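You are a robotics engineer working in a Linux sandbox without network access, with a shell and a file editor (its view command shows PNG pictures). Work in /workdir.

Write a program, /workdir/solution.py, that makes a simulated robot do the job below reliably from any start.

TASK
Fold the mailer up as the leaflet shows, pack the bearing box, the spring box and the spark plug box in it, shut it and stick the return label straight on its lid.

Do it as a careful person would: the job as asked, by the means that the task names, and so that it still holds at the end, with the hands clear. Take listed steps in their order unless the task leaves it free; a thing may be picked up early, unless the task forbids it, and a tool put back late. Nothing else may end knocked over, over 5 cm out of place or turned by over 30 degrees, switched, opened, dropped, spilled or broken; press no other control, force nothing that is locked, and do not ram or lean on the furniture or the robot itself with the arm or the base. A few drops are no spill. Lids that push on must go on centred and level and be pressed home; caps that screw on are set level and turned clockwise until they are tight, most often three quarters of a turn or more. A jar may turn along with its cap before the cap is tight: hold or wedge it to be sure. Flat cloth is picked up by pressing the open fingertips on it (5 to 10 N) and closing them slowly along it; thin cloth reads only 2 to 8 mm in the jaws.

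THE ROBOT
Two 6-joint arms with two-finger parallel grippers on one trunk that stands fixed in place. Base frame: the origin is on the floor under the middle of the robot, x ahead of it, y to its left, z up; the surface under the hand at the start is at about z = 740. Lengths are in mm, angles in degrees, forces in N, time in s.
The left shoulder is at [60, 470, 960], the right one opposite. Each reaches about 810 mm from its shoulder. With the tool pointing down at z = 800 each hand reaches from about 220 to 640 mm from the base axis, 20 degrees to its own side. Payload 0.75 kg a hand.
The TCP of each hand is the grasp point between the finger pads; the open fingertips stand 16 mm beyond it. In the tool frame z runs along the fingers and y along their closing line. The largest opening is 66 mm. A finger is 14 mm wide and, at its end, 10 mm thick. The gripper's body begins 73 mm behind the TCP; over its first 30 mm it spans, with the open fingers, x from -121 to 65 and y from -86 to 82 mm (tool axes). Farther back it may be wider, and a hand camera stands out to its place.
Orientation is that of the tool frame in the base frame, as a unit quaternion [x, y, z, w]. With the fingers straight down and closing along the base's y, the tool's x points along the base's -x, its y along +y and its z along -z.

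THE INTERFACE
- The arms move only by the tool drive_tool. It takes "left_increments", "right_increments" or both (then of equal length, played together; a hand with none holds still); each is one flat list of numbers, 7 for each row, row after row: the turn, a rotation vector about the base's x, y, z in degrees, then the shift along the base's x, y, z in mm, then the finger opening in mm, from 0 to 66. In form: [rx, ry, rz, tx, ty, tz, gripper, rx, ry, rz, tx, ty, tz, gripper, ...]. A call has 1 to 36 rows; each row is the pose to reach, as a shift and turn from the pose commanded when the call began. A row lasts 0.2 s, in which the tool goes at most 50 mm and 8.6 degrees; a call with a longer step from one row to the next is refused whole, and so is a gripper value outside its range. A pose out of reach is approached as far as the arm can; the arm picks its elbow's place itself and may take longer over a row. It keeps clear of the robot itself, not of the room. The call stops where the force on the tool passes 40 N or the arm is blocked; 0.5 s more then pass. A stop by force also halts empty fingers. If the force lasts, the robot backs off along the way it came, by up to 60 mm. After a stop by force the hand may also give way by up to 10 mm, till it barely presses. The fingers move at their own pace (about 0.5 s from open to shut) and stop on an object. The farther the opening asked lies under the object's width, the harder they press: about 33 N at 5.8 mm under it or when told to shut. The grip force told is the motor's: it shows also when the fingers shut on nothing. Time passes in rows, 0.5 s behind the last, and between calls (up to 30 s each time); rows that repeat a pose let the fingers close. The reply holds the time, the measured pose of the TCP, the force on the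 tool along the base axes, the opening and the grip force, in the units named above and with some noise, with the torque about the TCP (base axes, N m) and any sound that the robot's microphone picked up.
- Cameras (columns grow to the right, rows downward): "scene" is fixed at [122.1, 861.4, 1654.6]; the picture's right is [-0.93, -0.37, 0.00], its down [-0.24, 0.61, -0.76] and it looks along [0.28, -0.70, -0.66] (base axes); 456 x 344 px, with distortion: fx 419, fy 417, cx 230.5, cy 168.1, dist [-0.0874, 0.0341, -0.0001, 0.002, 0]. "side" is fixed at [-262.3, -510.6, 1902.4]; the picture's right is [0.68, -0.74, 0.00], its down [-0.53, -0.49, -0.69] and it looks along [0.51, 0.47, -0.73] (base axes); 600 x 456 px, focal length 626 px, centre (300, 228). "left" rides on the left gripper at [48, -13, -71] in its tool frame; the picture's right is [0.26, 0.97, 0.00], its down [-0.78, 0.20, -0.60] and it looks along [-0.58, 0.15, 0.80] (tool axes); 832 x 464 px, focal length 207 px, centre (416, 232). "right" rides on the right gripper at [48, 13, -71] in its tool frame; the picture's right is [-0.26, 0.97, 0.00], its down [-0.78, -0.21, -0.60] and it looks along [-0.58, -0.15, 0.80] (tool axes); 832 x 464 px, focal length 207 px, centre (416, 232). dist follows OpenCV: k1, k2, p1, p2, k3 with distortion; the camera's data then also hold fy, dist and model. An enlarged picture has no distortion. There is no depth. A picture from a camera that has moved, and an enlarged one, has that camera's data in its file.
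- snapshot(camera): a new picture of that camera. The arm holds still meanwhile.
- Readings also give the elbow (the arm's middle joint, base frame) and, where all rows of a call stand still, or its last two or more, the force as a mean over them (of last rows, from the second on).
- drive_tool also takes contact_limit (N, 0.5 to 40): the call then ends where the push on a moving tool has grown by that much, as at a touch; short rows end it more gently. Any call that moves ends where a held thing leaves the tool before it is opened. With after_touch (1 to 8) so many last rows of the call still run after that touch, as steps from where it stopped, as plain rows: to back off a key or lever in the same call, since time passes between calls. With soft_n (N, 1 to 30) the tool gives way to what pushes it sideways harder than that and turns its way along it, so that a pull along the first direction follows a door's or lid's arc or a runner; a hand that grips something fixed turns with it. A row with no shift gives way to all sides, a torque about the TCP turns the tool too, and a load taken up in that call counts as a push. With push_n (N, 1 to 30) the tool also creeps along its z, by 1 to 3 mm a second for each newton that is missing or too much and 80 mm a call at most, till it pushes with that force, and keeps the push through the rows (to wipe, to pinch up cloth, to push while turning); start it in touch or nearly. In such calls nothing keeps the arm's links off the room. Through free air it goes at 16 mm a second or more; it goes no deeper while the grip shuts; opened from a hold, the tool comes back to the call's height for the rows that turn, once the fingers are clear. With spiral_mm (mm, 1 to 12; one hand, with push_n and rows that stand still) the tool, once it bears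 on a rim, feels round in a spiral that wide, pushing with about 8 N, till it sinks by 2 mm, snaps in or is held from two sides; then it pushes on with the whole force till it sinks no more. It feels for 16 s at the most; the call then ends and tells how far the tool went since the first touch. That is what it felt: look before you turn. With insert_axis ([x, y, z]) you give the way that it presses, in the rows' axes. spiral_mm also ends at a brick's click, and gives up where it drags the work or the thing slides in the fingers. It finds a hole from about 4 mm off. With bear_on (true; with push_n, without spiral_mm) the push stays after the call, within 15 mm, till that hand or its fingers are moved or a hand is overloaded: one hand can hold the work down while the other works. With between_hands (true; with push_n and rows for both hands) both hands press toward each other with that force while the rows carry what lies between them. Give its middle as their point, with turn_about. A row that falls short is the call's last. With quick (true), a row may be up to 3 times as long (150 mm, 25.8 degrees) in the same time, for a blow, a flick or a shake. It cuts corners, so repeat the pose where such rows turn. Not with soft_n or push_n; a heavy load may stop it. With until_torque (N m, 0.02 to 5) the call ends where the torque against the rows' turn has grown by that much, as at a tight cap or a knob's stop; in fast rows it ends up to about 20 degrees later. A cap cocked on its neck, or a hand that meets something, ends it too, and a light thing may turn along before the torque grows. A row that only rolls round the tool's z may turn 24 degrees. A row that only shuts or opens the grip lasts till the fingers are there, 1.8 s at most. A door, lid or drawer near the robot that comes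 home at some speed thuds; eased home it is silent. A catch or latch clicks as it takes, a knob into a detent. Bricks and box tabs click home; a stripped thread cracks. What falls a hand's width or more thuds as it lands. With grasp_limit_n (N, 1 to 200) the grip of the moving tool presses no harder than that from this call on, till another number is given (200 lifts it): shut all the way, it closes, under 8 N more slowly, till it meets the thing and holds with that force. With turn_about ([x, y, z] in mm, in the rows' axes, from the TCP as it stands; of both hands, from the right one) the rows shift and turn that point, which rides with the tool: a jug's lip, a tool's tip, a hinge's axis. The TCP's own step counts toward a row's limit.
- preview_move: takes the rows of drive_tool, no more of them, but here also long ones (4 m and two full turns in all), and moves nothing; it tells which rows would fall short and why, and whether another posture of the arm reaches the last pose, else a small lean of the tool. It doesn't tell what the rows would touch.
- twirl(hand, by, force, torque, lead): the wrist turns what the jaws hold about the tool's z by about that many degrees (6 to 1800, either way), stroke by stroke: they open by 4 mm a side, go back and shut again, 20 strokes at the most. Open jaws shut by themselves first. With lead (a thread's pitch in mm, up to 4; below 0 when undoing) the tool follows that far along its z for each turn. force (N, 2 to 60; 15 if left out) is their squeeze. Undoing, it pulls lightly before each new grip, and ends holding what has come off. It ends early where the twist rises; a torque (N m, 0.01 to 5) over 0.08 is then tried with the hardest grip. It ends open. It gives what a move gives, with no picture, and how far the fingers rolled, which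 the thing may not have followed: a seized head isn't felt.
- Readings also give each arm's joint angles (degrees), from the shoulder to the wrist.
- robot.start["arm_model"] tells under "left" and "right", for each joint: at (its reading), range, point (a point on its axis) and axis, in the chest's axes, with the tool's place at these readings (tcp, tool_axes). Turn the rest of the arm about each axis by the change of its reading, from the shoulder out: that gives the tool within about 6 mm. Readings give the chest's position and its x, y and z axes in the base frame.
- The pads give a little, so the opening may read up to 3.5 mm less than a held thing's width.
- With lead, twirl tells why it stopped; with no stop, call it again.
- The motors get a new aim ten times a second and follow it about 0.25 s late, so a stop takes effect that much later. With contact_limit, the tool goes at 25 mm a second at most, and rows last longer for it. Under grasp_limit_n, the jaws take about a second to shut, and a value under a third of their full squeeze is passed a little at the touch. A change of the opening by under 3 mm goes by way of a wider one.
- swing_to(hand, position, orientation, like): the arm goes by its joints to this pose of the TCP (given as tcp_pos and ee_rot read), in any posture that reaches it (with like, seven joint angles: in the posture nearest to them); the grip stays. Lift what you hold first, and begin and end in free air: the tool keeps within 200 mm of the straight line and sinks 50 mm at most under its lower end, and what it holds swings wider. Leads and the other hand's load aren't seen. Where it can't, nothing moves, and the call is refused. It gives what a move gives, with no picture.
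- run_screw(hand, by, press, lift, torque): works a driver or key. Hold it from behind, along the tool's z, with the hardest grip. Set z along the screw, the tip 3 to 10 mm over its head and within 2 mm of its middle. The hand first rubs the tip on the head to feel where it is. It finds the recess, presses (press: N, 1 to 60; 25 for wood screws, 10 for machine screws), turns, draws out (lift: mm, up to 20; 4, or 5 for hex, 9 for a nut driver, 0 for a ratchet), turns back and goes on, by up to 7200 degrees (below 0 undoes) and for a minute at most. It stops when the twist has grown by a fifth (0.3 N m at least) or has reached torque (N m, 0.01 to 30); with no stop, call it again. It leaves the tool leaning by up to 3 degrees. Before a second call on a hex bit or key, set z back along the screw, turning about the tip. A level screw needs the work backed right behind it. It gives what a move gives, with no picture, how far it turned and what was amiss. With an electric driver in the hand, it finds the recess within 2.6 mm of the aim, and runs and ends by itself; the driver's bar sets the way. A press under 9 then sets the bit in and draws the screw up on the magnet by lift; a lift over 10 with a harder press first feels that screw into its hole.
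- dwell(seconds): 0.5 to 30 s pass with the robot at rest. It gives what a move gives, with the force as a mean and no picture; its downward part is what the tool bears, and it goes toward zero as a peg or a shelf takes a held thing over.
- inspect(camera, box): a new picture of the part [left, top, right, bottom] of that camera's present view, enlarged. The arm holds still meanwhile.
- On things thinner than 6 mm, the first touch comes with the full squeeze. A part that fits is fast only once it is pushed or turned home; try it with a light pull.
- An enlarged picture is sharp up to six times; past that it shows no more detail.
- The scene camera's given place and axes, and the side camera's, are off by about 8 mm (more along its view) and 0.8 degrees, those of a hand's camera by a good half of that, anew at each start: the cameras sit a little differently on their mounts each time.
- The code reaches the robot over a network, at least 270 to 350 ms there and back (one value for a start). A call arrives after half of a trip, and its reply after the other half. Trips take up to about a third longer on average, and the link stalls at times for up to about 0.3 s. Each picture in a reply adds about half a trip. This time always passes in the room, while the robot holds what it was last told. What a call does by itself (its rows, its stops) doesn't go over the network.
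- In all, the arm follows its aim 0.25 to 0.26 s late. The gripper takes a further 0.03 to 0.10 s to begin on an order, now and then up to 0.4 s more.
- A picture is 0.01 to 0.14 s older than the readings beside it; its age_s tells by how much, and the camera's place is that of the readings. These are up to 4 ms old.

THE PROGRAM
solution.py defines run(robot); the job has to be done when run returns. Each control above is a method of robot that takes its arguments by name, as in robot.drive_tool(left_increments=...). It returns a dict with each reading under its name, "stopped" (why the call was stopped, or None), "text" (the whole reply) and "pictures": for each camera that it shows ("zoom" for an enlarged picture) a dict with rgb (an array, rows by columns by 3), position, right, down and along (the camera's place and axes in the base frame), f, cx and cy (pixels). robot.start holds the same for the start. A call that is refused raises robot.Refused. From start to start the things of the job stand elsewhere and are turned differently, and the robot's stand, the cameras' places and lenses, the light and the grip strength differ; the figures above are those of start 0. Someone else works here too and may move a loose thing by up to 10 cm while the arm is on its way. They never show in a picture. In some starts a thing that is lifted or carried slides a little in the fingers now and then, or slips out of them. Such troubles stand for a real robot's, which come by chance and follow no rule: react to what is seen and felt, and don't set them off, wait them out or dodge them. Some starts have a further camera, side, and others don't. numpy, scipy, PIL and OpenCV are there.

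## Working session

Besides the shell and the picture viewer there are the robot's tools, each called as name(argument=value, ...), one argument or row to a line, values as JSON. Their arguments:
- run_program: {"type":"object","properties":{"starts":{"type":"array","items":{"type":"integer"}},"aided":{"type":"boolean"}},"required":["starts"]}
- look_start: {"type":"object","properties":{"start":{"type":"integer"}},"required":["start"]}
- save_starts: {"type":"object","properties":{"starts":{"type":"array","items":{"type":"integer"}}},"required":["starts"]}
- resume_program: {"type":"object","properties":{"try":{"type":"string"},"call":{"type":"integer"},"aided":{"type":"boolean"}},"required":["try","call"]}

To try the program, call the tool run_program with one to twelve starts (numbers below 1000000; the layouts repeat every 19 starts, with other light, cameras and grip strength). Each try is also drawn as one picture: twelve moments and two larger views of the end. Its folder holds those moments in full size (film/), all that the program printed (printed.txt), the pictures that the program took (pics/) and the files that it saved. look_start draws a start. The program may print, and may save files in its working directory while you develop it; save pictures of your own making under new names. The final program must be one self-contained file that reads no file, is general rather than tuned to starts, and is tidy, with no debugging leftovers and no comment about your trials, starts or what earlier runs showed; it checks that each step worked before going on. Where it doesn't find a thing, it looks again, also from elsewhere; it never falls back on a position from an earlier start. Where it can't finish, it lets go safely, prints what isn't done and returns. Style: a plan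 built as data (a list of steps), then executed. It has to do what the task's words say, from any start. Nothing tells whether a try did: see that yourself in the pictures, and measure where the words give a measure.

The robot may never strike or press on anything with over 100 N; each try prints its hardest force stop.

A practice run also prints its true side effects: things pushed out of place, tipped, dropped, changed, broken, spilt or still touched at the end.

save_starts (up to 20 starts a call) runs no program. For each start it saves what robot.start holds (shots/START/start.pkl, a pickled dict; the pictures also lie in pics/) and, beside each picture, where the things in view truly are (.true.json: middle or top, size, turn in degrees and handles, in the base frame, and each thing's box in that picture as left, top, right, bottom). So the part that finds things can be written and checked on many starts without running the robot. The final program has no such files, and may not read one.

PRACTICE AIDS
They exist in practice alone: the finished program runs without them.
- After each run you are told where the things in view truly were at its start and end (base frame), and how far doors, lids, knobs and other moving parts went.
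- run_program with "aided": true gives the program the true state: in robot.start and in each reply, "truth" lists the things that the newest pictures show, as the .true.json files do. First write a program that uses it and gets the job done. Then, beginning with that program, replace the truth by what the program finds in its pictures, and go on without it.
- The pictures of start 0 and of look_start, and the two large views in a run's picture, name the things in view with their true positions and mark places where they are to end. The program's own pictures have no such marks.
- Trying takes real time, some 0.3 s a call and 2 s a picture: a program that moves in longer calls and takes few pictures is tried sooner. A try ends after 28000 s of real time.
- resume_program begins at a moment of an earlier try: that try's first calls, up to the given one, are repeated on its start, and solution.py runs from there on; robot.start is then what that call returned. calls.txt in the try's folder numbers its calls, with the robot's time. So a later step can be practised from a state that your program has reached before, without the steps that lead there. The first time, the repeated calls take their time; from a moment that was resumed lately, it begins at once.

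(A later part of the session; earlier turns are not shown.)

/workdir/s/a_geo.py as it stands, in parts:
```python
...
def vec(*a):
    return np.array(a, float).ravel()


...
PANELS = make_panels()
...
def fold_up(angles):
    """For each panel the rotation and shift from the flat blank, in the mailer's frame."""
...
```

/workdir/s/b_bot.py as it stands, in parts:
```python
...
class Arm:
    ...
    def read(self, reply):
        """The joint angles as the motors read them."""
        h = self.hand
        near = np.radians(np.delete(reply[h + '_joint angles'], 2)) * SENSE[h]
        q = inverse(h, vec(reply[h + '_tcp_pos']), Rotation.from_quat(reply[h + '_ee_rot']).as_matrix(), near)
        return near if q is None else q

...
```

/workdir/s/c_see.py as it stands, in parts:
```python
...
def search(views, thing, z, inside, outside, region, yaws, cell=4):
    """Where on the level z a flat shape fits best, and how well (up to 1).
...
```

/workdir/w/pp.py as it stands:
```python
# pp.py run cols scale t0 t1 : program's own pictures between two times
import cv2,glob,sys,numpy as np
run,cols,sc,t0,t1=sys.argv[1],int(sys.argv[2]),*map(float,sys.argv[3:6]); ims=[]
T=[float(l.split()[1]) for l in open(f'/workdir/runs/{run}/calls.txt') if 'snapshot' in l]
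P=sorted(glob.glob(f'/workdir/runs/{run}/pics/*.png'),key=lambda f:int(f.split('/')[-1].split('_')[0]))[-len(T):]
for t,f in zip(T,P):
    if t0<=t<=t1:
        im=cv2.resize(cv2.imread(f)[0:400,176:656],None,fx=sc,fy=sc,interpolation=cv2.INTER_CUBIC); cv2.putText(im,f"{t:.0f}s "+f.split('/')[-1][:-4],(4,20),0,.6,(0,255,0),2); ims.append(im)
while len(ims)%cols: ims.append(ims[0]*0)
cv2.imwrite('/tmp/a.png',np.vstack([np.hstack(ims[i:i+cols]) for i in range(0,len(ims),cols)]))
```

View /tmp/a.png

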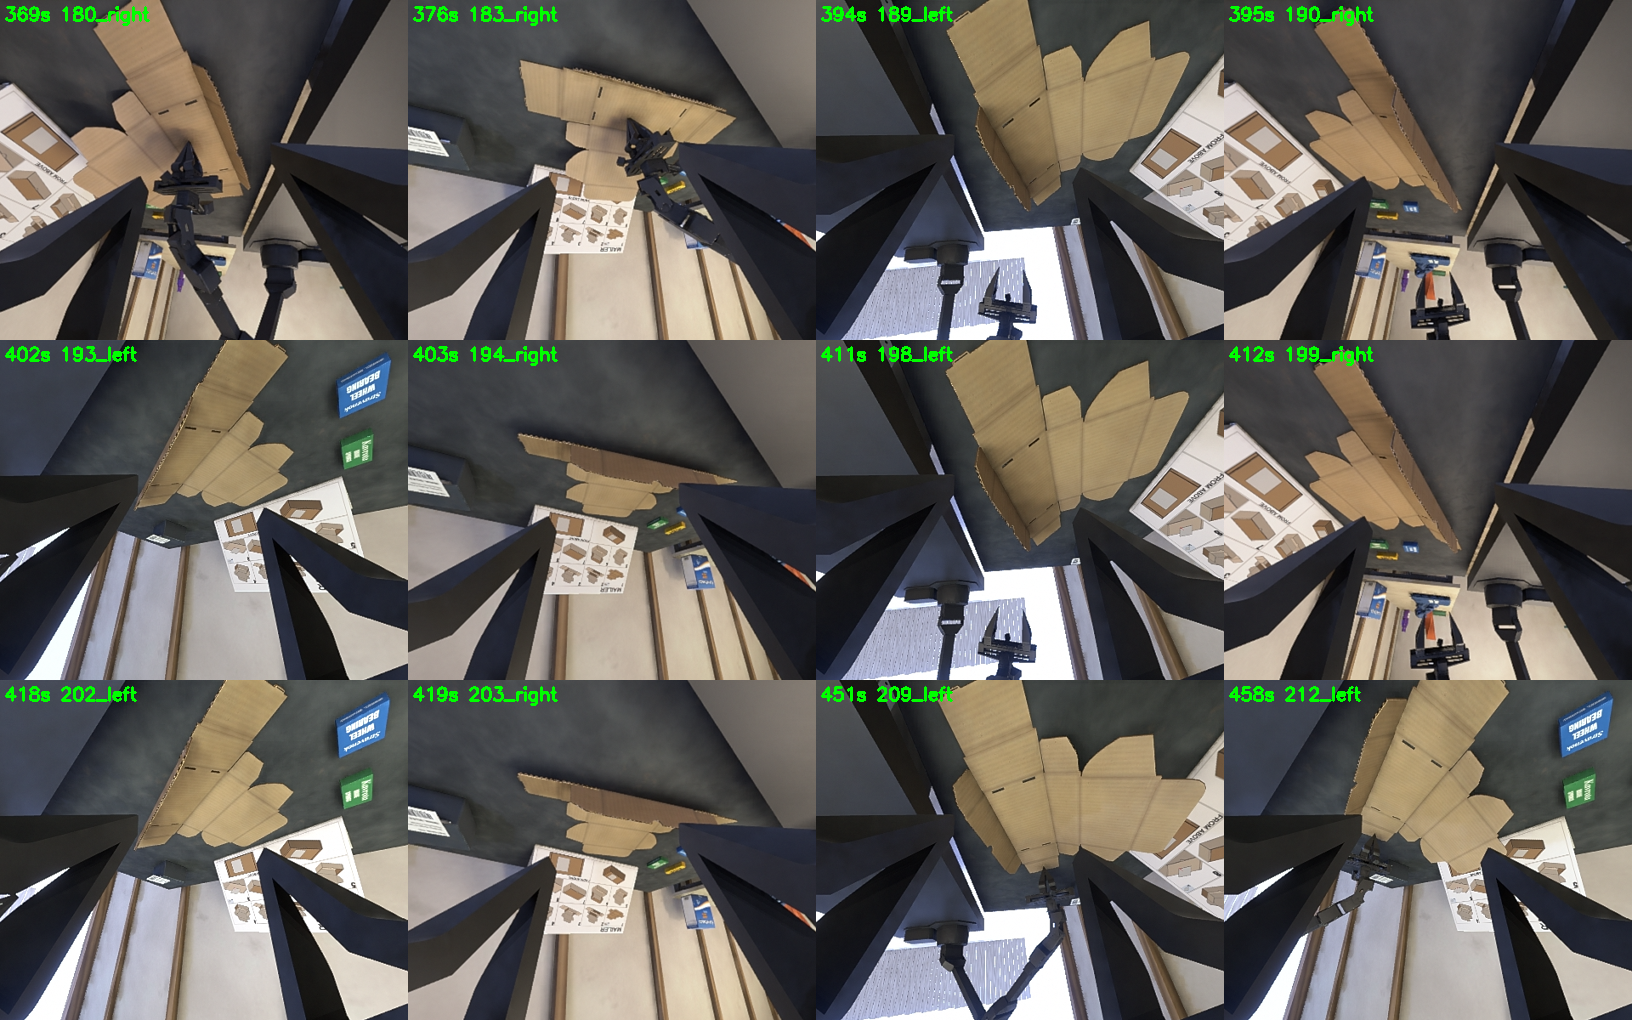

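```bash
cd /workdir; cat > /tmp/q.py <<'E'
exec(open('/workdir/w/tr.py').read())
def com(A):
    pl=fold_up(A); M=0; c=0
    for n,(_,_,_,o) in PANELS.items():
        m=cv2.moments(o[:,:2].astype(np.float32)); a=abs(m['m00']); p=vec(m['m10']/m['m00'],m['m01']/m['m00'],1.5); M+=a; c=c+a*(pl[n][0]@p+pl[n][1])
    return c/M
for f in (0,9,53,70): print(f,[(b,round(56.5-com({'front':f,'back':b})[1],1)) for b in (0,10,20,25,28,30,33,36,40,45,50)])
E
python3 /tmp/q.py; for s in 6 9; do for d in runs/07[03]_*; do awk -v s=$s '/^==/{on=($2==s)} on&&/look/{l=$0} END{print l}' $d/log.txt | grep -o -E "(front|back)=[0-9]+" | tr '\n' ' '; echo -n '| '; done; echo; done; timeout 500 python3 w/t3.py 0 6 7 8 9 10 2>&1 | tail; sed -n 1,101p s/x_dry.py | cut -c1-220 | head -0; cat w/t3.py
```

```text
0 [(0, np.float64(-2.3)), (10, np.float64(-1.6)), (20, np.float64(0.5)), (25, np.float64(2.0)), (28, np.float64(3.1)), (30, np.float64(3.9)), (33, np.float64(5.1)), (36, np.float64(6.5)), (40, np.float64(8.5)), (45, np.float64(11.2)), (50, np.float64(14.2))]
9 [(0, np.float64(-2.4)), (10, np.float64(-1.7)), (20, np.float64(0.4)), (25, np.float64(2.0)), (28, np.float64(3.0)), (30, np.float64(3.8)), (33, np.float64(5.1)), (36, np.float64(6.4)), (40, np.float64(8.4)), (45, np.float64(11.1)), (50, np.float64(14.1))]
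53 [(0, np.float64(-4.1)), (10, np.float64(-3.4)), (20, np.float64(-1.3)), (25, np.float64(0.3)), (28, np.float64(1.3)), (30, np.float64(2.1)), (33, np.float64(3.4)), (36, np.float64(4.8)), (40, np.float64(6.7)), (45, np.float64(9.5)), (50, np.float64(12.4))]
70 [(0, np.float64(-5.2)), (10, np.float64(-4.5)), (20, np.float64(-2.4)), (25, np.float64(-0.9)), (28, np.float64(0.2)), (30, np.float64(1.0)), (33, np.float64(2.2)), (36, np.float64(3.6)), (40, np.float64(5.6)), (45, np.float64(8.3)), (50, np.float64(11.3))]
back=31 | back=30 | back=31 | back=32 | back=31 | back=32 | back=31 | back=29 | | back=31 | back=31 | back=29 | back=32 | back=30 | back=32 | back=32 | back=31 | back=31 | back=32 | back=32 | back=30 | back=32 | back=31 | back=31 | 
front=54 back=30 | front=54 back=30 | front=55 back=31 | front=53 back=31 | front=54 back=31 | front=54 back=31 | front=54 back=31 | front=53 back=27 | | front=54 back=30 | front=59 back=30 | front=52 back=29 | front=55 back=29 | front=53 back=29 | front=55 back=31 | front=56 back=29 | front=53 back=31 | front=53 back=31 | front=54 back=31 | front=55 back=31 | front=54 back=30 | front=54 back=31 | front=53 back=31 | front=55 back=28 | 
0 6 raise the back wall | l.fing/lwing=-5#25@2 l.fing/lid=4#25@4 l.fing/tuck=4#26@6 r.rail/lid=6#25@14
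0 8 lift the front edge | r.fing/front=-2#35@8 r.fing/rfront ear=3#35@8 r.rail/platform=10#34@24
0 9 raise the front wall | r.fing/front=-2#39@2 r.fing/rfront ear=1#39@2 r.rail/platform=10#38@19
0 10 fold the back wall up | l.fing/lwing=-7#49@16 l.fing/lid=-1#49@24 l.fing/back=0#49@28 l.fing/tuck=4#49@4 l.fing/lback ear=9#49@30
0 time 1439 drags 1 staged 2 [[355, 50], [355, 50], [370, 20], [370, 20]]
exec(open('/workdir/w/dry.py').read())
if sys.argv[1]=='env':
    SAMP={n:p[:1] for n,p in SAMP.items()}
    for k in sys.argv[2:]: j=dry(int(k),skip=[lambda k:k[2] in PANELS or k[2]=='table' or k[2][0]=='R' or k[1:]==('fing','label')],limit=6)
else: j=dry(int(sys.argv[1]),lambda i,s:str(i) in sys.argv[2:])
```

```bash
cd /workdir; for s in 61 63 66; do echo "## $s"; t=$(grep -o -m1 "^1[0-9]* s, stick" runs/074_start$s/printed.txt | cut -d' ' -f1); awk -v t=$t '$2>t-50 && $2<t+75 {printf "%s:%s ", $2, substr($4,1,5)}' runs/074_start$s/calls.txt; echo; done; python3 w/pp.py 074_start66 5 0.7 1660 1830; cp /tmp/a.png /tmp/b.png; python3 w/pp.py 074_start67 5 0.7 1600 1850
```

```text
## 61
1608.7:dwell 1609.1:snaps 1615.5:drive 1622.0:drive 1623.5:dwell 1623.8:snaps 1624.4:snaps 1630.1:drive 1631.5:dwell 1631.9:snaps 1632.5:snaps 1637.7:drive 1639.0:dwell 1639.3:snaps 1645.5:drive 1650.4:drive 1655.1:drive 1656.2:swing 1657.5:swing 1662.0:drive 1663.5:dwell 1663.8:snaps 1668.3:drive 1669.6:dwell 1670.0:snaps 1674.0:drive 1675.2:drive 1680.7:drive 1682.2:dwell 1682.5:snaps 1684.5:drive 1685.8:drive 1687.1:dwell 1687.5:snaps 1692.7:drive 1697.1:drive 1699.8:drive 1703.0:drive 1708.5:drive 1711.0:drive 1715.7:drive 1720.3:drive 1721.6:dwell 1721.9:snaps 1727.5:drive 1732.1:drive 
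## 63
1661.5:dwell 1663.5:drive 1667.3:drive 1668.6:dwell 1668.9:snaps 1673.4:drive 1674.7:dwell 1675.0:snaps 1681.0:drive 1687.5:drive 1688.8:dwell 1689.1:snaps 1689.7:snaps 1695.5:drive 1696.8:dwell 1697.1:snaps 1697.7:snaps 1704.3:drive 1705.3:swing 1706.3:swing 1708.9:drive 1714.1:drive 1715.4:dwell 1715.7:snaps 1716.2:snaps 1722.7:drive 1724.0:dwell 1724.3:snaps 1724.8:snaps 1730.8:drive 1735.5:drive 1736.8:dwell 1737.1:snaps 1742.0:drive 1746.9:drive 1751.5:drive 1752.7:drive 1757.8:drive 1759.1:dwell 1759.4:snaps 1764.5:drive 1769.2:drive 1771.9:drive 1775.1:drive 1780.5:drive 
## 66
1673.2:drive 1674.6:dwell 1675.0:snaps 1681.2:drive 1687.8:drive 1689.2:dwell 1689.6:snaps 1690.3:snaps 1696.0:drive 1697.4:dwell 1697.8:snaps 1698.4:snaps 1704.0:drive 1705.3:dwell 1705.7:snaps 1715.3:drive 1716.9:drive 1718.0:swing 1719.1:swing 1722.1:drive 1728.1:drive 1729.5:dwell 1730.0:snaps 1730.7:snaps 1737.2:drive 1738.7:dwell 1739.1:snaps 1739.8:snaps 1746.7:drive 1748.1:dwell 1748.5:snaps 1752.6:drive 1757.5:drive 1763.9:drive 1765.4:drive 1770.9:drive 1772.3:dwell 1772.9:snaps 1778.1:drive 1782.7:drive 1785.4:drive 1788.7:drive 
```

View /tmp/b.png

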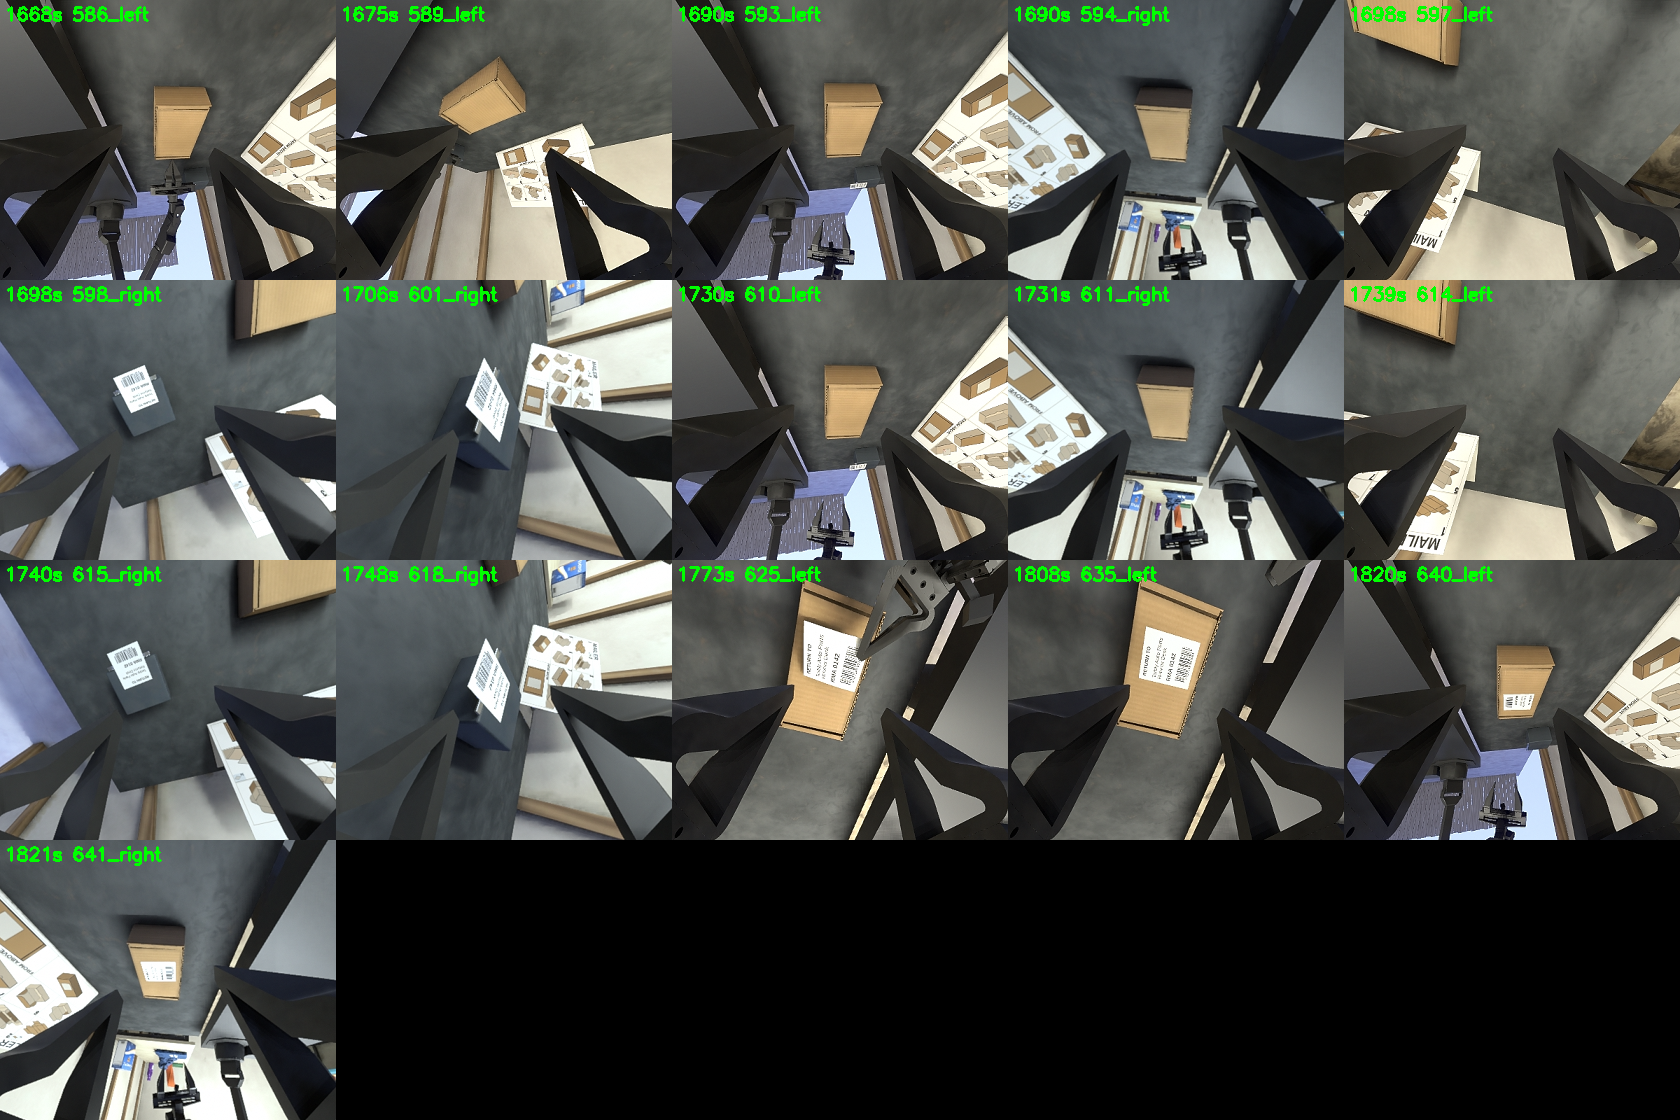

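View /tmp/a.png

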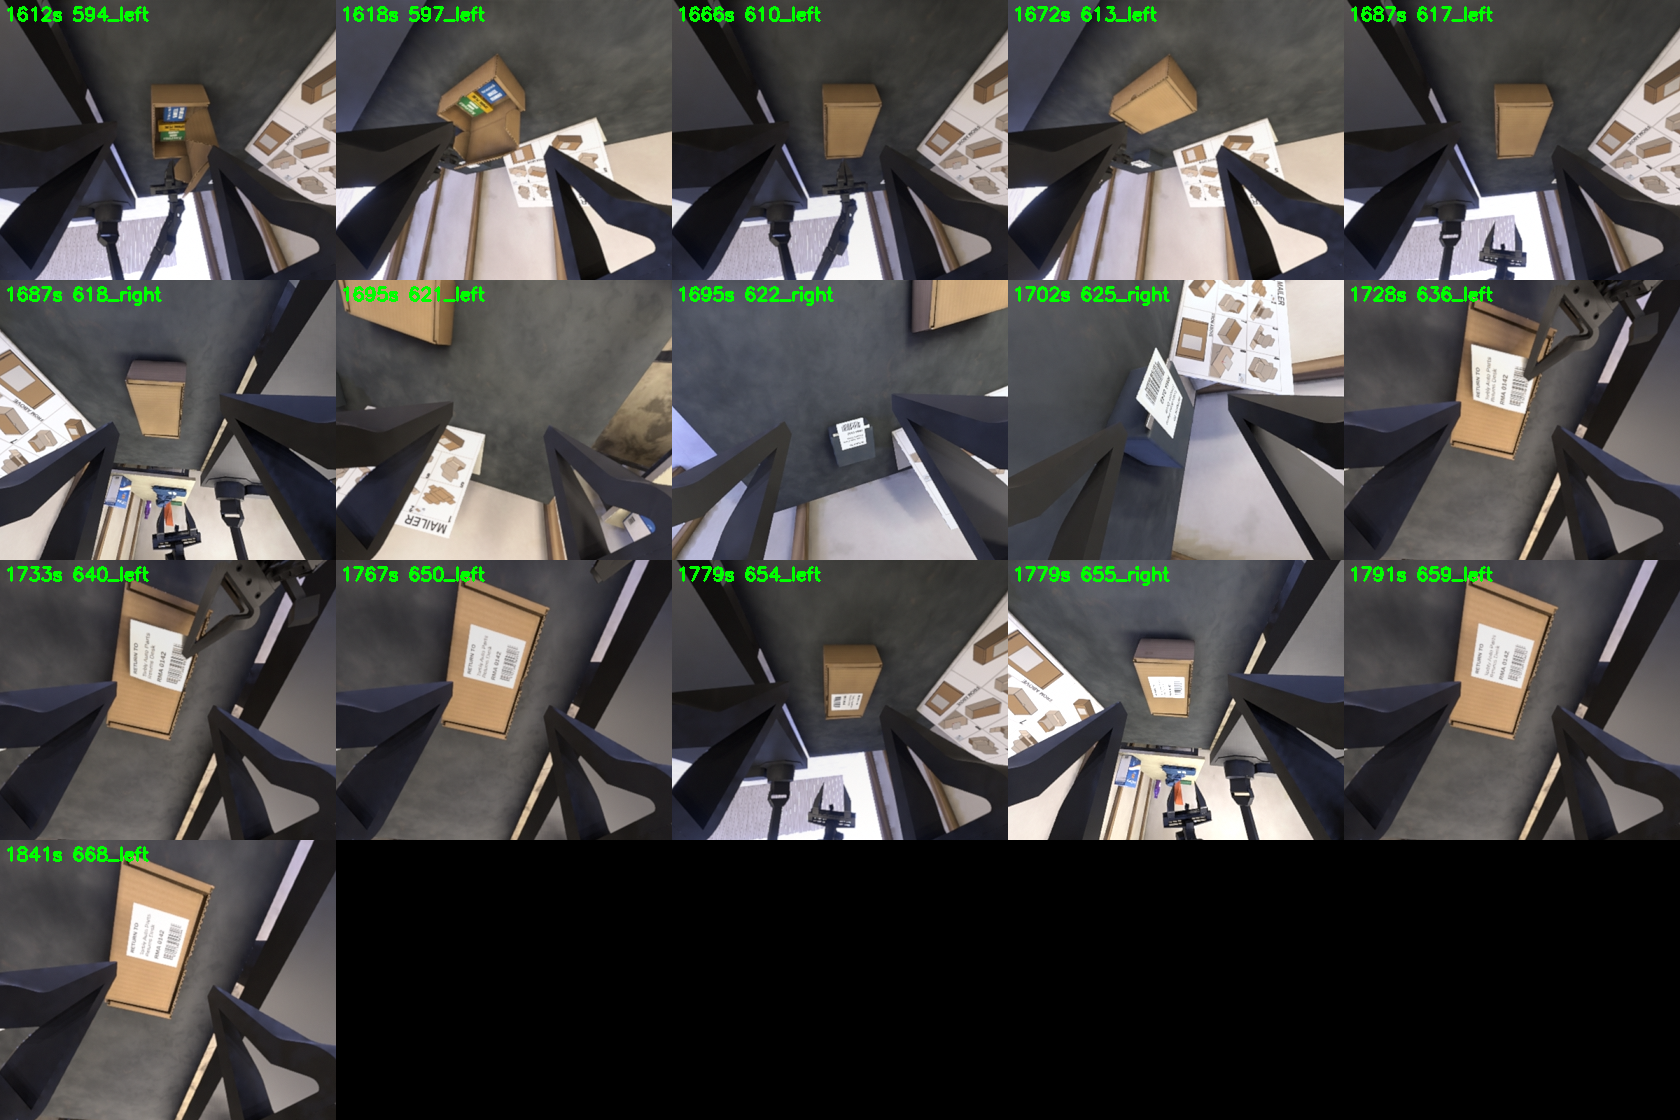

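```bash
cd /workdir; grep -h -o -E "(left|right) hand out of reach.*" runs/0[4-7]*/log.txt runs/0*/printed.txt | cut -c1-260 | sed -E 's/short by [0-9.]+ mm and [0-9.]+ degrees/short/' | sort | uniq -c | sort -rn | head -30; cat w/dry.py | cut -c1-200 | head -30
```

```text
      4 right hand out of reach, approached as far as the arm can: row 33 (row 33: the arm would meet the robot's body; short)
      3 right hand out of reach, approached as far as the arm can: row 1 (row 1: the arm can't take that pose from this posture; short)
      2 right hand out of reach, approached as far as the arm can: row 3 (row 3: the arm would meet the robot's body; short)
      2 left hand out of reach, approached as far as the arm can: row 4 (row 4: the arm would meet the robot's body; short)
      2 left hand out of reach, approached as far as the arm can: row 12 (row 12: the arm can't take that pose from this posture; short)
      1 right hand out of reach, approached as far as the arm can: row 21 (row 21: the arm can't take that pose from this posture; short)
      1 right hand out of reach, approached as far as the arm can: row 19 (row 19: the arm can't take that pose from this posture; short)
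      1 left hand out of reach, approached as far as the arm can: row 3 (row 3: the arm would meet the other arm; short)
      1 left hand out of reach, approached as far as the arm can: row 17 (row 17: the arm would meet the robot's body; short) left joints allow a turn about the tool's z of: [0.0, -30.0] right joints allow a turn about the tool's z of: [40.0
      1 left hand out of reach, approached as far as the arm can: row 17 (row 17: the arm would meet the robot's body; short)
      1 left hand out of reach, approached as far as the arm can': "row 17 (row 17: the arm would meet the robot's body; short)", 'right_tcp_pos': [437.5, -134.2, 759.9], 'right_ee_rot': [0.711, 0.7, 0.066, 0.002], 'right_force': [-6.9, -11.
import glob
for f in sorted(glob.glob('/workdir/s/[a-w]_*.py'))+['/workdir/s/x_dry.py']: exec(open(f).read())
LEAF={0:(801,41,-91),1:(760,136,-84),2:(787,62,-83),4:(832,39,-92),7:(800,83,-92),9:(768,13,-86),10:(761,61,-86),11:(688,77,-86),12:(796,25,-88),13:(761,181,-86),16:(791,-37,-82),5:(860,55,-94),14:(86
_k=Flap.key
def _key(s,a,*x,**k):
    r=_k(s,a,*x,**k); r.a={'back' if 'wing' in s.panel else s.panel:a}; return r
Flap.key=_key
def _wrap(cls,name,f):
    g=getattr(cls,name)
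    def w(s,*x,**k):
        r=g(s,*x,**k); r.a=f(*x); return r
    setattr(cls,name,w)
_wrap(Folding,'bear',lambda p,a,*x:dict(a))
_wrap(Folding,'side_key',lambda h,o,t,i,*x:{f'{h} outer':o,f'{h} top':t,f'{h} inner':i})
_wrap(Shutting,'tuck_key',lambda l,t,*x:{'lid':l,'tuck':t})
_wrap(Shutting,'lid_key',lambda l,*x:{'lid':l,'tuck':90})
RES={'lift the lid end':{'back':5.5},'raise the back wall':{'back':42},'lift the front edge':{'front':11},'raise the front wall':{'front':50},'fold the back wall up':{'back':84},'fold the front wall u
 'stand the back wall upright':{'back':88},'crease the tuck':{'tuck':50},'shut the lid':{'lid':90,'tuck':90}}
for h in HANDS: RES.update({f'fold the {h} front ear in':{f'{h} front ear':92},f'fold the {h} back ear in':{f'{h} back ear':92,'back':78},f'raise the {h} side':{},f'lift the {h} side flap':{f'{h} top'
class DryJob(Job):
    TRIES=1
    def __init__(s,k):
        Job.__init__(s,DryMotion()); s.m.job=s; T=layout(k); F=lambda n,z=TABLE:Frame(*T[n]['centre'][:2],T[n]['yaw'],z)
        s.mailer=F('mailer'); s.label=F('return label',815); s.boxes={n:F(n) for n in BOXES}; s.leaflet=Frame(*LEAF.get(k,(765,60,-90))).moved(y=-96); s.live={}; s.busy=None; s.drags=0; s.moved=0
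    def shoot(s,*h): s.m.time+=1+len(h)*.5; return []
    def track(s,b,d):
        s.angles.update(b); s.live={}; return True
    def sight(s,n,p,k): s.first=False; return p
    def find_label(s,v): pass
    def grips(s,n): return True
```

```bash
cd /workdir; grep -H "^hits" runs/06[3-9]*/log.txt runs/07*/log.txt | sed 's/runs.//; s/.log.txt:hits//' | awk '{n=$1; $1=""; gsub(/[\[\]]/,""); split($0,a," "); asort(a); print n, a[1],a[2],a[3],a[4],a[5],a[10]}' | column -c 200; python3 - <<'E'
import glob,re,numpy as np
for f in sorted(glob.glob('/workdir/runs/06[3-9]*/log.txt')+glob.glob('/workdir/runs/07[03]*/log.txt')):
    st=0; last={}; lm=None; carried=False
    for l in open(f):
        if l.startswith('=='): st=int(l.split()[1]); what=l.split(None,3)[3].strip()
        m=re.match(r'\s+box \[.*?\] (.*? box) \[(.*?)\] ([\d.]+)',l)
        if m:
            p=np.array(m[2].split(),float)[:2]
            if m[1] in last and not carried and np.linalg.norm(p-last[m[1]])>12: print(f[14:26],st,what,m[1],last[m[1]],p,m[3])
            last[m[1]]=p; carried=False
        if re.search(r'l\[.*\] e\[.*\] g(2\d|4[3-7]|5[1-5]) ',l) or re.search(r'l\[.*?\] e\[[^\]]*\] F',l): carried=True
        m=re.match(r'\s+look\[.*?\] \w* \[(.*?)\]',l)
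        if m:
            p=np.array(m[1].split(),float)[:2]
            if lm is not None and np.linalg.norm(p-lm)>12 and not re.match('lay|turn|bring',what): print(f[14:26],st,what,'MAILER',lm,p)
            lm=p
E
```

```text
063_start0/l 1 move the spring box out of the way spring box [415.5 279.9] [419.7 361.6] 0.98
063_start0/l 2 move the spark plug box out of the way spark plug box [597.2 232.8] [345.7 434.1] 1.0
063_start1/l 0 move the bearing box out of the way bearing box [427.3 273. ] [418.8 361.8] 1.0
063_start1/l 2 move the spark plug box out of the way spark plug box [565.7 242.7] [546.7 460.9] 1.0
063_start2/l 1 move the spring box out of the way spring box [578.5 185.3] [419.3 385.1] 1.0
063_start2/l 2 move the spark plug box out of the way spark plug box [463.2 231.7] [512.  275.7] 0.98
063_start2/l 2 move the spark plug box out of the way spark plug box [512.  275.2] [545.2 462.5] 1.0
063_start5/l 1 move the spring box out of the way spring box [325.3 305.6] [396.8 385.9] 1.0
063_start5/l 2 move the spark plug box out of the way spark plug box [662.2 292.8] [546.6 457. ] 0.83
064_start0/l 1 move the spring box out of the way spring box [415.5 279.9] [420.9 360.3] 0.89
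064_start0/l 2 move the spark plug box out of the way spark plug box [597.2 233. ] [346. 434.] 1.0
064_start0/l 23 pack the bearing box bearing box [586.4 393. ] [373.7  64. ] 1.0
064_start0/l 24 pack the spring box spring box [421. 361.] [376.8 -24. ] 1.0
064_start0/l 25 pack the spark plug box spark plug box [346.3 434.4] [374.7  19.8] 1.0
064_start11/ 0 move the bearing box out of the way bearing box [331.3 276. ] [470.4 386.6] 1.0
064_start11/ 1 move the spring box out of the way spring box [352.8 370.1] [345.  385.7] 0.89
064_start11/ 2 move the spark plug box out of the way spark plug box [443.6 224.6] [571.4 361.8] 1.0
064_start15/ 1 move the spring box out of the way spring box [511.  295.5] [518.7 362. ] 1.0
064_start15/ 2 move the spark plug box out of the way spark plug box [377.8 242.3] [393.9 386.2] 1.0
064_start15/ 23 pack the bearing box bearing box [289.4 376. ] [372.7  64.5] 1.0
064_start15/ 24 pack the spring box spring box [519.7 362.9] [367.1 -24.3] 1.0
064_start15/ 25 pack the spark plug box spark plug box [393.6 386.5] [371.1  15.4] 0.92
064_start3/l 1 move the spring box out of the way spring box [594.4 276.9] [570.6 359.2] 1.0
064_start3/l 2 move the spark plug box out of the way spark plug box [416.5 330. ] [320.6 435.8] 1.0
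064_start6/l 1 move the spring box out of the way spring box [372.3 373.3] [370.2 434.8] 1.0
064_start6/l 2 move the spark plug box out of the way spark plug box [431.4 283.1] [448.3 409.2] 0.8
064_start6/l 9 fold the back wall up MAILER [347.8  79.2] [334.5  73.3]
064_start8/l 2 move the spark plug box out of the way spark plug box [297.3 342.3] [319.9 410.2] 1.0
064_start8/l 9 fold the back wall up MAILER [361.3  47.6] [348.8  42.5]
066_start11/ 1 move the spring box out of the way spring box [353.2 369.3] [287. 345.] 0.52
066_start11/ 9 fold the back wall up MAILER [363.   51.9] [340.9  41.7]
066_start2/l 9 fold the back wall up MAILER [358.9  47.6] [338.2  36.3]
066_start3/l 9 fold the back wall up MAILER [348.5  50.1] [337.1  46.1]
066_start8/l 9 fold the back wall up MAILER [358.   46.6] [346.6  40.7]
070_start21/ 10 fold the back wall up MAILER [360.5  47.5] [344.   40.3]
070_start24/ 26 pack the bearing box bearing box [543.3 377.7] [467.7 363.8] 0.53
070_start26/ 2 move the spring box out of the way spring box [604.5 200.5] [585.5 149.5] 0.55
070_start30/ 10 fold the back wall up MAILER [362.   50.2] [347.8  43.8]
070_start30/ 34 press the label down MAILER [364.9  18.9] [318.5 -11.9]
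070_start32/ 10 fold the back wall up MAILER [356.9  68.5] [345.6  62.9]
070_start33/ 3 move the spark plug box out of the way spark plug box [394.6 371.9] [398.7 383.2] 0.34
070_start33/ 28 pack the spark plug box spark plug box [393.7 372.9] [411.6 368.3] 0.05
070_start33/ 28 pack the spark plug box spark plug box [411.6 368.3] [393.6 373. ] 0.27
073_start41/ 3 move the spark plug box out of the way spark plug box [415.8 331.8] [482.9 401. ] 0.51
073_start43/ 3 move the spark plug box out of the way spark plug box [662.3 292.2] [711.3 309.5] 0.71
073_start43/ 3 move the spark plug box out of the way spark plug box [712.2 309.4] [634.1 308.4] 1.0
073_start43/ 3 move the spark plug box out of the way spark plug box [634.7 308.3] [568.7 265.4] 1.0
073_start46/ 10 fold the back wall up MAILER [358.1  44. ] [341.4  36.2]
073_start46/ 30 pack the spark plug box spark plug box [320.  413.2] [311.  475.7] 0.73
073_start46/ 34 shut the lid MAILER [370.6  22.5] [389.9  17. ]
073_start46/ 34 shut the lid MAILER [400.3  17.5] [412.5  15.1]
073_start46/ 34 shut the lid MAILER [412.5  15.1] [424.3  12. ]
073_start47/ 28 pack the bearing box bearing box [334.9 501.2] [274.2 432.6] 0.44
073_start50/ 2 move the spring box out of the way spring box [589.5 178. ] [521.8 217.2] 1.0
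073_start50/ 3 move the spark plug box out of the way spark plug box [493.7 309.5] [557.1 340.7] 0.5
073_start52/ 1 move the bearing box out of the way bearing box [753.8 267.4] [685.4 225.8] 1.0
073_start52/ 10 fold the back wall up MAILER [362.7  49.4] [349.4  43.2]
073_start53/ 2 move the spring box out of the way spring box [510.4 294.8] [554.4 266. ] 0.74
073_start54/ 28 pack the bearing box bearing box [468.8 362. ] [474.8 455.4] 1.0
073_start54/ 30 pack the spark plug box spark plug box [316.9 387.3] [224.1 573.7] 0.32
073_start54/ 30 pack the spark plug box spark plug box [224.1 573.7] [316.6 387.3] 0.38
073_start55/ 10 fold the back wall up MAILER [358.2  48.7] [343.6  43.2]
073_start56/ 1 move the bearing box out of the way bearing box [309. 370.] [374.1 393.5] 0.61bash: column: command not found
```

```bash
cd /workdir; cmp solution.py old/solution_074.py && echo same; cat s/[a-w]_*.py | cmp - solution.py && echo built_same; wc solution.py; ls; ls runs 2>/dev/null | tail -20
```

```text
same
built_same
 1858 12331 94571 solution.py
old
pics
runs
s
shots
solution.py
start0
w
073_start46
073_start47
073_start50
073_start52
073_start53
073_start54
073_start55
073_start56
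074_start57
074_start58
074_start59
074_start60
074_start61
074_start62
074_start63
074_start64
074_start65
074_start66
074_start67
074_start68
```

run_program(
  starts=[69,70,71,72,73,74,75,88,89,91,93,94],
)

```text
start 69: the program ran to its end; ended at 1832 s after 582 calls; force stops 0; side effects: none; picture: runs/075_start69/film.png
truly, at the start (base frame, mm): mailer middle [317.0, 3.0, 741.0], turned -93.0 degrees; bearing box middle [303.0, 391.0, 749.0], turned -157.0 degrees; mailer inside top [321.0, 3.0, 743.0], turned -93.0 degrees; spring box middle [586.0, 172.0, 749.0], turned 45.0 degrees; spark plug box middle [491.0, 305.0, 751.0], turned 15.0 degrees; return label middle [517.0, -401.0, 815.0], turned -120.0 degrees; mailer right outer wall middle [312.0, -132.0, 741.0], turned to -0.0 degrees (shut 90.0, open 0.0); mailer right back ear middle [399.0, -126.0, 741.0], turned to 0.0 degrees (shut 90.0, open 0.0); mailer back wall middle [406.0, -1.0, 741.0], turned to -0.0 degrees (shut 90.0, open 0.0); mailer right wall top middle [310.0, -167.0, 741.0], turned to 0.0 degrees (shut 90.0, open 0.0); mailer left inner wall middle [327.0, 207.0, 741.0], turned to 0.0 degrees (shut 90.0, open 0.0); mailer right front ear middle [225.0, -118.0, 741.0], turned to -0.0 degrees (shut 90.0, open 0.0); mailer left wall top middle [325.0, 172.0, 741.0], turned to 0.0 degrees (shut 90.0, open 0.0); mailer right inner wall middle [308.0, -201.0, 741.0], turned to 0.0 degrees (shut 90.0, open 0.0); mailer front wall middle [230.0, 7.0, 741.0], turned to -0.0 degrees (shut 90.0, open 0.0); mailer left outer wall middle [323.0, 138.0, 741.0], turned to -0.0 degrees (shut 90.0, open 0.0)
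truly, at the end (base frame, mm): mailer middle [363.0, 20.0, 741.0], turned -91.0 degrees; bearing box middle [369.0, 65.0, 752.0], turned -1.0 degrees; mailer inside top [367.0, 20.0, 743.0], turned -91.0 degrees; spring box middle [366.0, -26.0, 752.0], turned -2.0 degrees; spark plug box middle [368.0, 17.0, 754.0], turned 179.0 degrees; return label middle [365.0, -2.0, 804.0], turned -93.0 degrees; label feeder middle [554.0, -422.0, 777.0], turned -120.0 degrees; mailer left wall top middle [366.0, 120.0, 805.0], turned to 90.1 degrees (shut 90.0, open 0.0); mailer left back ear middle [397.0, 119.0, 771.0], turned to 89.5 degrees (shut 90.0, open 0.0); mailer left outer wall middle [366.0, 123.0, 773.0], turned to 89.6 degrees (shut 90.0, open 0.0); mailer left lid wing middle [366.0, 111.0, 779.0], turned to 93.1 degrees (shut 90.0, open 0.0); mailer left inner wall middle [366.0, 116.0, 774.0], turned to 89.2 degrees (shut 90.0, open 0.0); mailer left front ear middle [334.0, 121.0, 772.0], turned to 89.5 degrees (shut 90.0, open 0.0); mailer right wall top middle [361.0, -80.0, 804.0], turned to 90.7 degrees (shut 90.0, open 0.0); mailer right outer wall middle [361.0, -84.0, 773.0], turned to 89.6 degrees (shut 90.0, open 0.0); mailer right lid wing middle [362.0, -70.0, 779.0], turned to 94.2 degrees (shut 90.0, open 0.0)
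truly, parts that move: mailer right outer wall turns from 90 (shut) to 0 (open) degrees: -0 at the start, -0 to 90.6 on the way, 89.6 at the end; mailer right back ear turns from 90 (shut) to 0 (open) degrees: 0 at the start, -24.8 to 155.2 on the way, 89.5 at the end; mailer back wall turns from 90 (shut) to 0 (open) degrees: -0 at the start, -0 to 146.7 on the way, 91.2 at the end; mailer right wall top turns from 90 (shut) to 0 (open) degrees: 0 at the start, -0.3 to 97.9 on the way, 90.7 at the end; mailer left inner wall turns from 90 (shut) to 0 (open) degrees: 0 at the start, 0 to 99.9 on the way, 89.2 at the end; mailer right front ear turns from 90 (shut) to 0 (open) degrees: -0 at the start, -25.6 to 152.8 on the way, 89.6 at the end; mailer left wall top turns from 90 (shut) to 0 (open) degrees: 0 at the start, -0.1 to 97.9 on the way, 90.1 at the end; mailer right inner wall turns from 90 (shut) to 0 (open) degrees: 0 at the start, 0 to 100.1 on the way, 88.7 at the end
The mailer is folded, packed, shut and labelled.

start 70: the program ran to its end; ended at 1766 s after 566 calls; force stops 0; side effects: none; picture: runs/075_start70/film.png
truly, at the start (base frame, mm): mailer middle [329.0, 16.0, 741.0], turned -89.0 degrees; bearing box middle [503.0, 439.0, 749.0], turned 165.0 degrees; mailer inside top [333.0, 16.0, 743.0], turned -89.0 degrees; spring box middle [468.0, 249.0, 749.0], turned -161.0 degrees; spark plug box middle [594.0, 366.0, 751.0], turned -113.0 degrees; return label middle [452.0, -254.0, 815.0], turned -103.0 degrees; mailer front wall middle [241.0, 14.0, 741.0], turned to 0.0 degrees (shut 90.0, open 0.0); mailer left inner wall middle [323.0, 220.0, 741.0], turned to 0.0 degrees (shut 90.0, open 0.0); mailer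 right front ear middle [245.0, -111.0, 741.0], turned to -0.0 degrees (shut 90.0, open 0.0); mailer left wall top middle [324.0, 186.0, 741.0], turned to 0.0 degrees (shut 90.0, open 0.0); mailer right outer wall middle [332.0, -119.0, 741.0], turned to -0.0 degrees (shut 90.0, open 0.0); mailer back wall middle [417.0, 18.0, 741.0], turned to -0.0 degrees (shut 90.0, open 0.0); mailer left outer wall middle [325.0, 151.0, 741.0], turned to -0.0 degrees (shut 90.0, open 0.0); mailer right wall top middle [333.0, -154.0, 741.0], turned to 0.0 degrees (shut 90.0, open 0.0); mailer left front ear middle [239.0, 139.0, 741.0], turned to -0.0 degrees (shut 90.0, open 0.0); mailer right back ear middle [418.0, -107.0, 741.0], turned to 0.0 degrees (shut 90.0, open 0.0)
truly, at the end (base frame, mm): mailer middle [368.0, 65.0, 741.0], turned -92.0 degrees; bearing box middle [374.0, 110.0, 752.0], turned 85.0 degrees; mailer inside top [372.0, 65.0, 743.0], turned -92.0 degrees; spring box middle [368.0, 20.0, 752.0], turned 177.0 degrees; spark plug box middle [371.0, 61.0, 754.0], turned 177.0 degrees; return label middle [370.0, 44.0, 804.0], turned -92.0 degrees; label feeder middle [494.0, -264.0, 777.0], turned -103.0 degrees; mailer left wall top middle [372.0, 165.0, 804.0], turned to 91.0 degrees (shut 90.0, open 0.0); mailer left back ear middle [405.0, 164.0, 773.0], turned to 89.5 degrees (shut 90.0, open 0.0); mailer left lid wing middle [377.0, 156.0, 779.0], turned to 92.0 degrees (shut 90.0, open 0.0); mailer left outer wall middle [372.0, 168.0, 773.0], turned to 89.6 degrees (shut 90.0, open 0.0); mailer left inner wall middle [372.0, 161.0, 773.0], turned to 88.3 degrees (shut 90.0, open 0.0); mailer left front ear middle [341.0, 166.0, 772.0], turned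 to 89.5 degrees (shut 90.0, open 0.0); mailer lid middle [373.0, 65.0, 802.0], turned to 94.9 degrees (shut 90.0, open 0.0); mailer back wall middle [426.0, 62.0, 773.0], turned to 87.5 degrees (shut 90.0, open 0.0); mailer right wall top middle [364.0, -35.0, 804.0], turned to 92.0 degrees (shut 90.0, open 0.0)
truly, parts that move: mailer front wall turns from 90 (shut) to 0 (open) degrees: 0 at the start, 0 to 147.8 on the way, 90.3 at the end; mailer left inner wall turns from 90 (shut) to 0 (open) degrees: 0 at the start, 0 to 100.2 on the way, 88.3 at the end; mailer right front ear turns from 90 (shut) to 0 (open) degrees: -0 at the start, -27.4 to 152.2 on the way, 89.5 at the end; mailer left wall top turns from 90 (shut) to 0 (open) degrees: 0 at the start, -0.1 to 98 on the way, 91 at the end; mailer right outer wall turns from 90 (shut) to 0 (open) degrees: -0 at the start, -0 to 90.5 on the way, 89.6 at the end; mailer back wall turns from 90 (shut) to 0 (open) degrees: -0 at the start, -0 to 148.7 on the way, 87.5 at the end; mailer left outer wall turns from 90 (shut) to 0 (open) degrees: -0 at the start, -0 to 90.4 on the way, 89.6 at the end; mailer right wall top turns from 90 (shut) to 0 (open) degrees: 0 at the start, -0.3 to 99.4 on the way, 92 at the end
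The mailer is folded, packed, shut and labelled.

start 71: the program ran to its end; ended at 2123 s after 681 calls; force stops 1, the hardest at 40 N; side effects: none; picture: runs/075_start71/film.png
truly, at the start (base frame, mm): mailer middle [368.0, 41.0, 741.0], turned -100.0 degrees; bearing box middle [742.0, 274.0, 749.0], turned -8.0 degrees; mailer inside top [372.0, 41.0, 743.0], turned -100.0 degrees; spring box middle [505.0, 355.0, 749.0], turned -138.0 degrees; spark plug box middle [387.0, 375.0, 751.0], turned 79.0 degrees; return label middle [590.0, -357.0, 815.0], turned -81.0 degrees; mailer right outer wall middle [344.0, -91.0, 741.0], turned to -0.0 degrees (shut 90.0, open 0.0); mailer right front ear middle [261.0, -66.0, 741.0], turned to -0.0 degrees (shut 90.0, open 0.0); mailer right wall top middle [338.0, -126.0, 741.0], turned to 0.0 degrees (shut 90.0, open 0.0); mailer front wall middle [282.0, 57.0, 741.0], turned to -0.0 degrees (shut 90.0, open 0.0); mailer right back ear middle [431.0, -97.0, 741.0], turned to 0.0 degrees (shut 90.0, open 0.0); mailer back wall middle [455.0, 26.0, 741.0], turned to -0.0 degrees (shut 90.0, open 0.0); mailer right inner wall middle [332.0, -160.0, 741.0], turned to 0.0 degrees (shut 90.0, open 0.0); mailer right lid wing middle [520.0, -103.0, 741.0], turned to 0.0 degrees (shut 90.0, open 0.0); mailer lid middle [540.0, 10.0, 741.0], turned to -0.0 degrees (shut 90.0, open 0.0); mailer left outer wall middle [393.0, 174.0, 741.0], turned to -0.0 degrees (shut 90.0, open 0.0)
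truly, at the end (base frame, mm): mailer middle [360.0, 25.0, 741.0], turned -92.0 degrees; bearing box middle [367.0, 70.0, 752.0], turned 88.0 degrees; mailer inside top [364.0, 25.0, 743.0], turned -92.0 degrees; spring box middle [364.0, -20.0, 752.0], turned -2.0 degrees; spark plug box middle [364.0, 22.0, 754.0], turned 178.0 degrees; return label middle [356.0, 6.0, 804.0], turned -89.0 degrees; mailer left wall top middle [363.0, 126.0, 804.0], turned to 90.9 degrees (shut 90.0, open 0.0); label feeder middle [632.0, -350.0, 777.0], turned -81.0 degrees; mailer left back ear middle [394.0, 125.0, 771.0], turned to 89.5 degrees (shut 90.0, open 0.0); mailer left outer wall middle [363.0, 129.0, 773.0], turned to 89.6 degrees (shut 90.0, open 0.0); mailer left lid wing middle [364.0, 116.0, 779.0], turned to 92.4 degrees (shut 90.0, open 0.0); mailer left inner wall middle [363.0, 122.0, 773.0], turned to 88.5 degrees (shut 90.0, open 0.0); mailer right wall top middle [357.0, -75.0, 805.0], turned to 89.6 degrees (shut 90.0, open 0.0); mailer left front ear middle [331.0, 126.0, 772.0], turned to 89.5 degrees (shut 90.0, open 0.0); mailer right back ear middle [388.0, -76.0, 771.0], turned to 89.5 degrees (shut 90.0, open 0.0); mailer right outer wall middle [357.0, -78.0, 773.0], turned to 89.6 degrees (shut 90.0, open 0.0)
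truly, parts that move: mailer right outer wall turns from 90 (shut) to 0 (open) degrees: -0 at the start, -0 to 90.5 on the way, 89.6 at the end; mailer right front ear turns from 90 (shut) to 0 (open) degrees: -0 at the start, -27.1 to 152.3 on the way, 89.6 at the end; mailer right wall top turns from 90 (shut) to 0 (open) degrees: 0 at the start, -0.3 to 99.7 on the way, 89.6 at the end; mailer front wall turns from 90 (shut) to 0 (open) degrees: -0 at the start, -0 to 147.7 on the way, 89.1 at the end; mailer right back ear turns from 90 (shut) to 0 (open) degrees: 0 at the start, -33.7 to 153.5 on the way, 89.5 at the end; mailer back wall turns from 90 (shut) to 0 (open) degrees: -0 at the start, -0.1 to 149.5 on the way, 91.2 at the end; mailer right inner wall turns from 90 (shut) to 0 (open) degrees: 0 at the start, 0 to 99.8 on the way, 89.8 at the end; mailer right lid wing turns from 90 (shut) to 0 (open) degrees: 0 at the start, 0 to 163.1 on the way, 97.5 at the end
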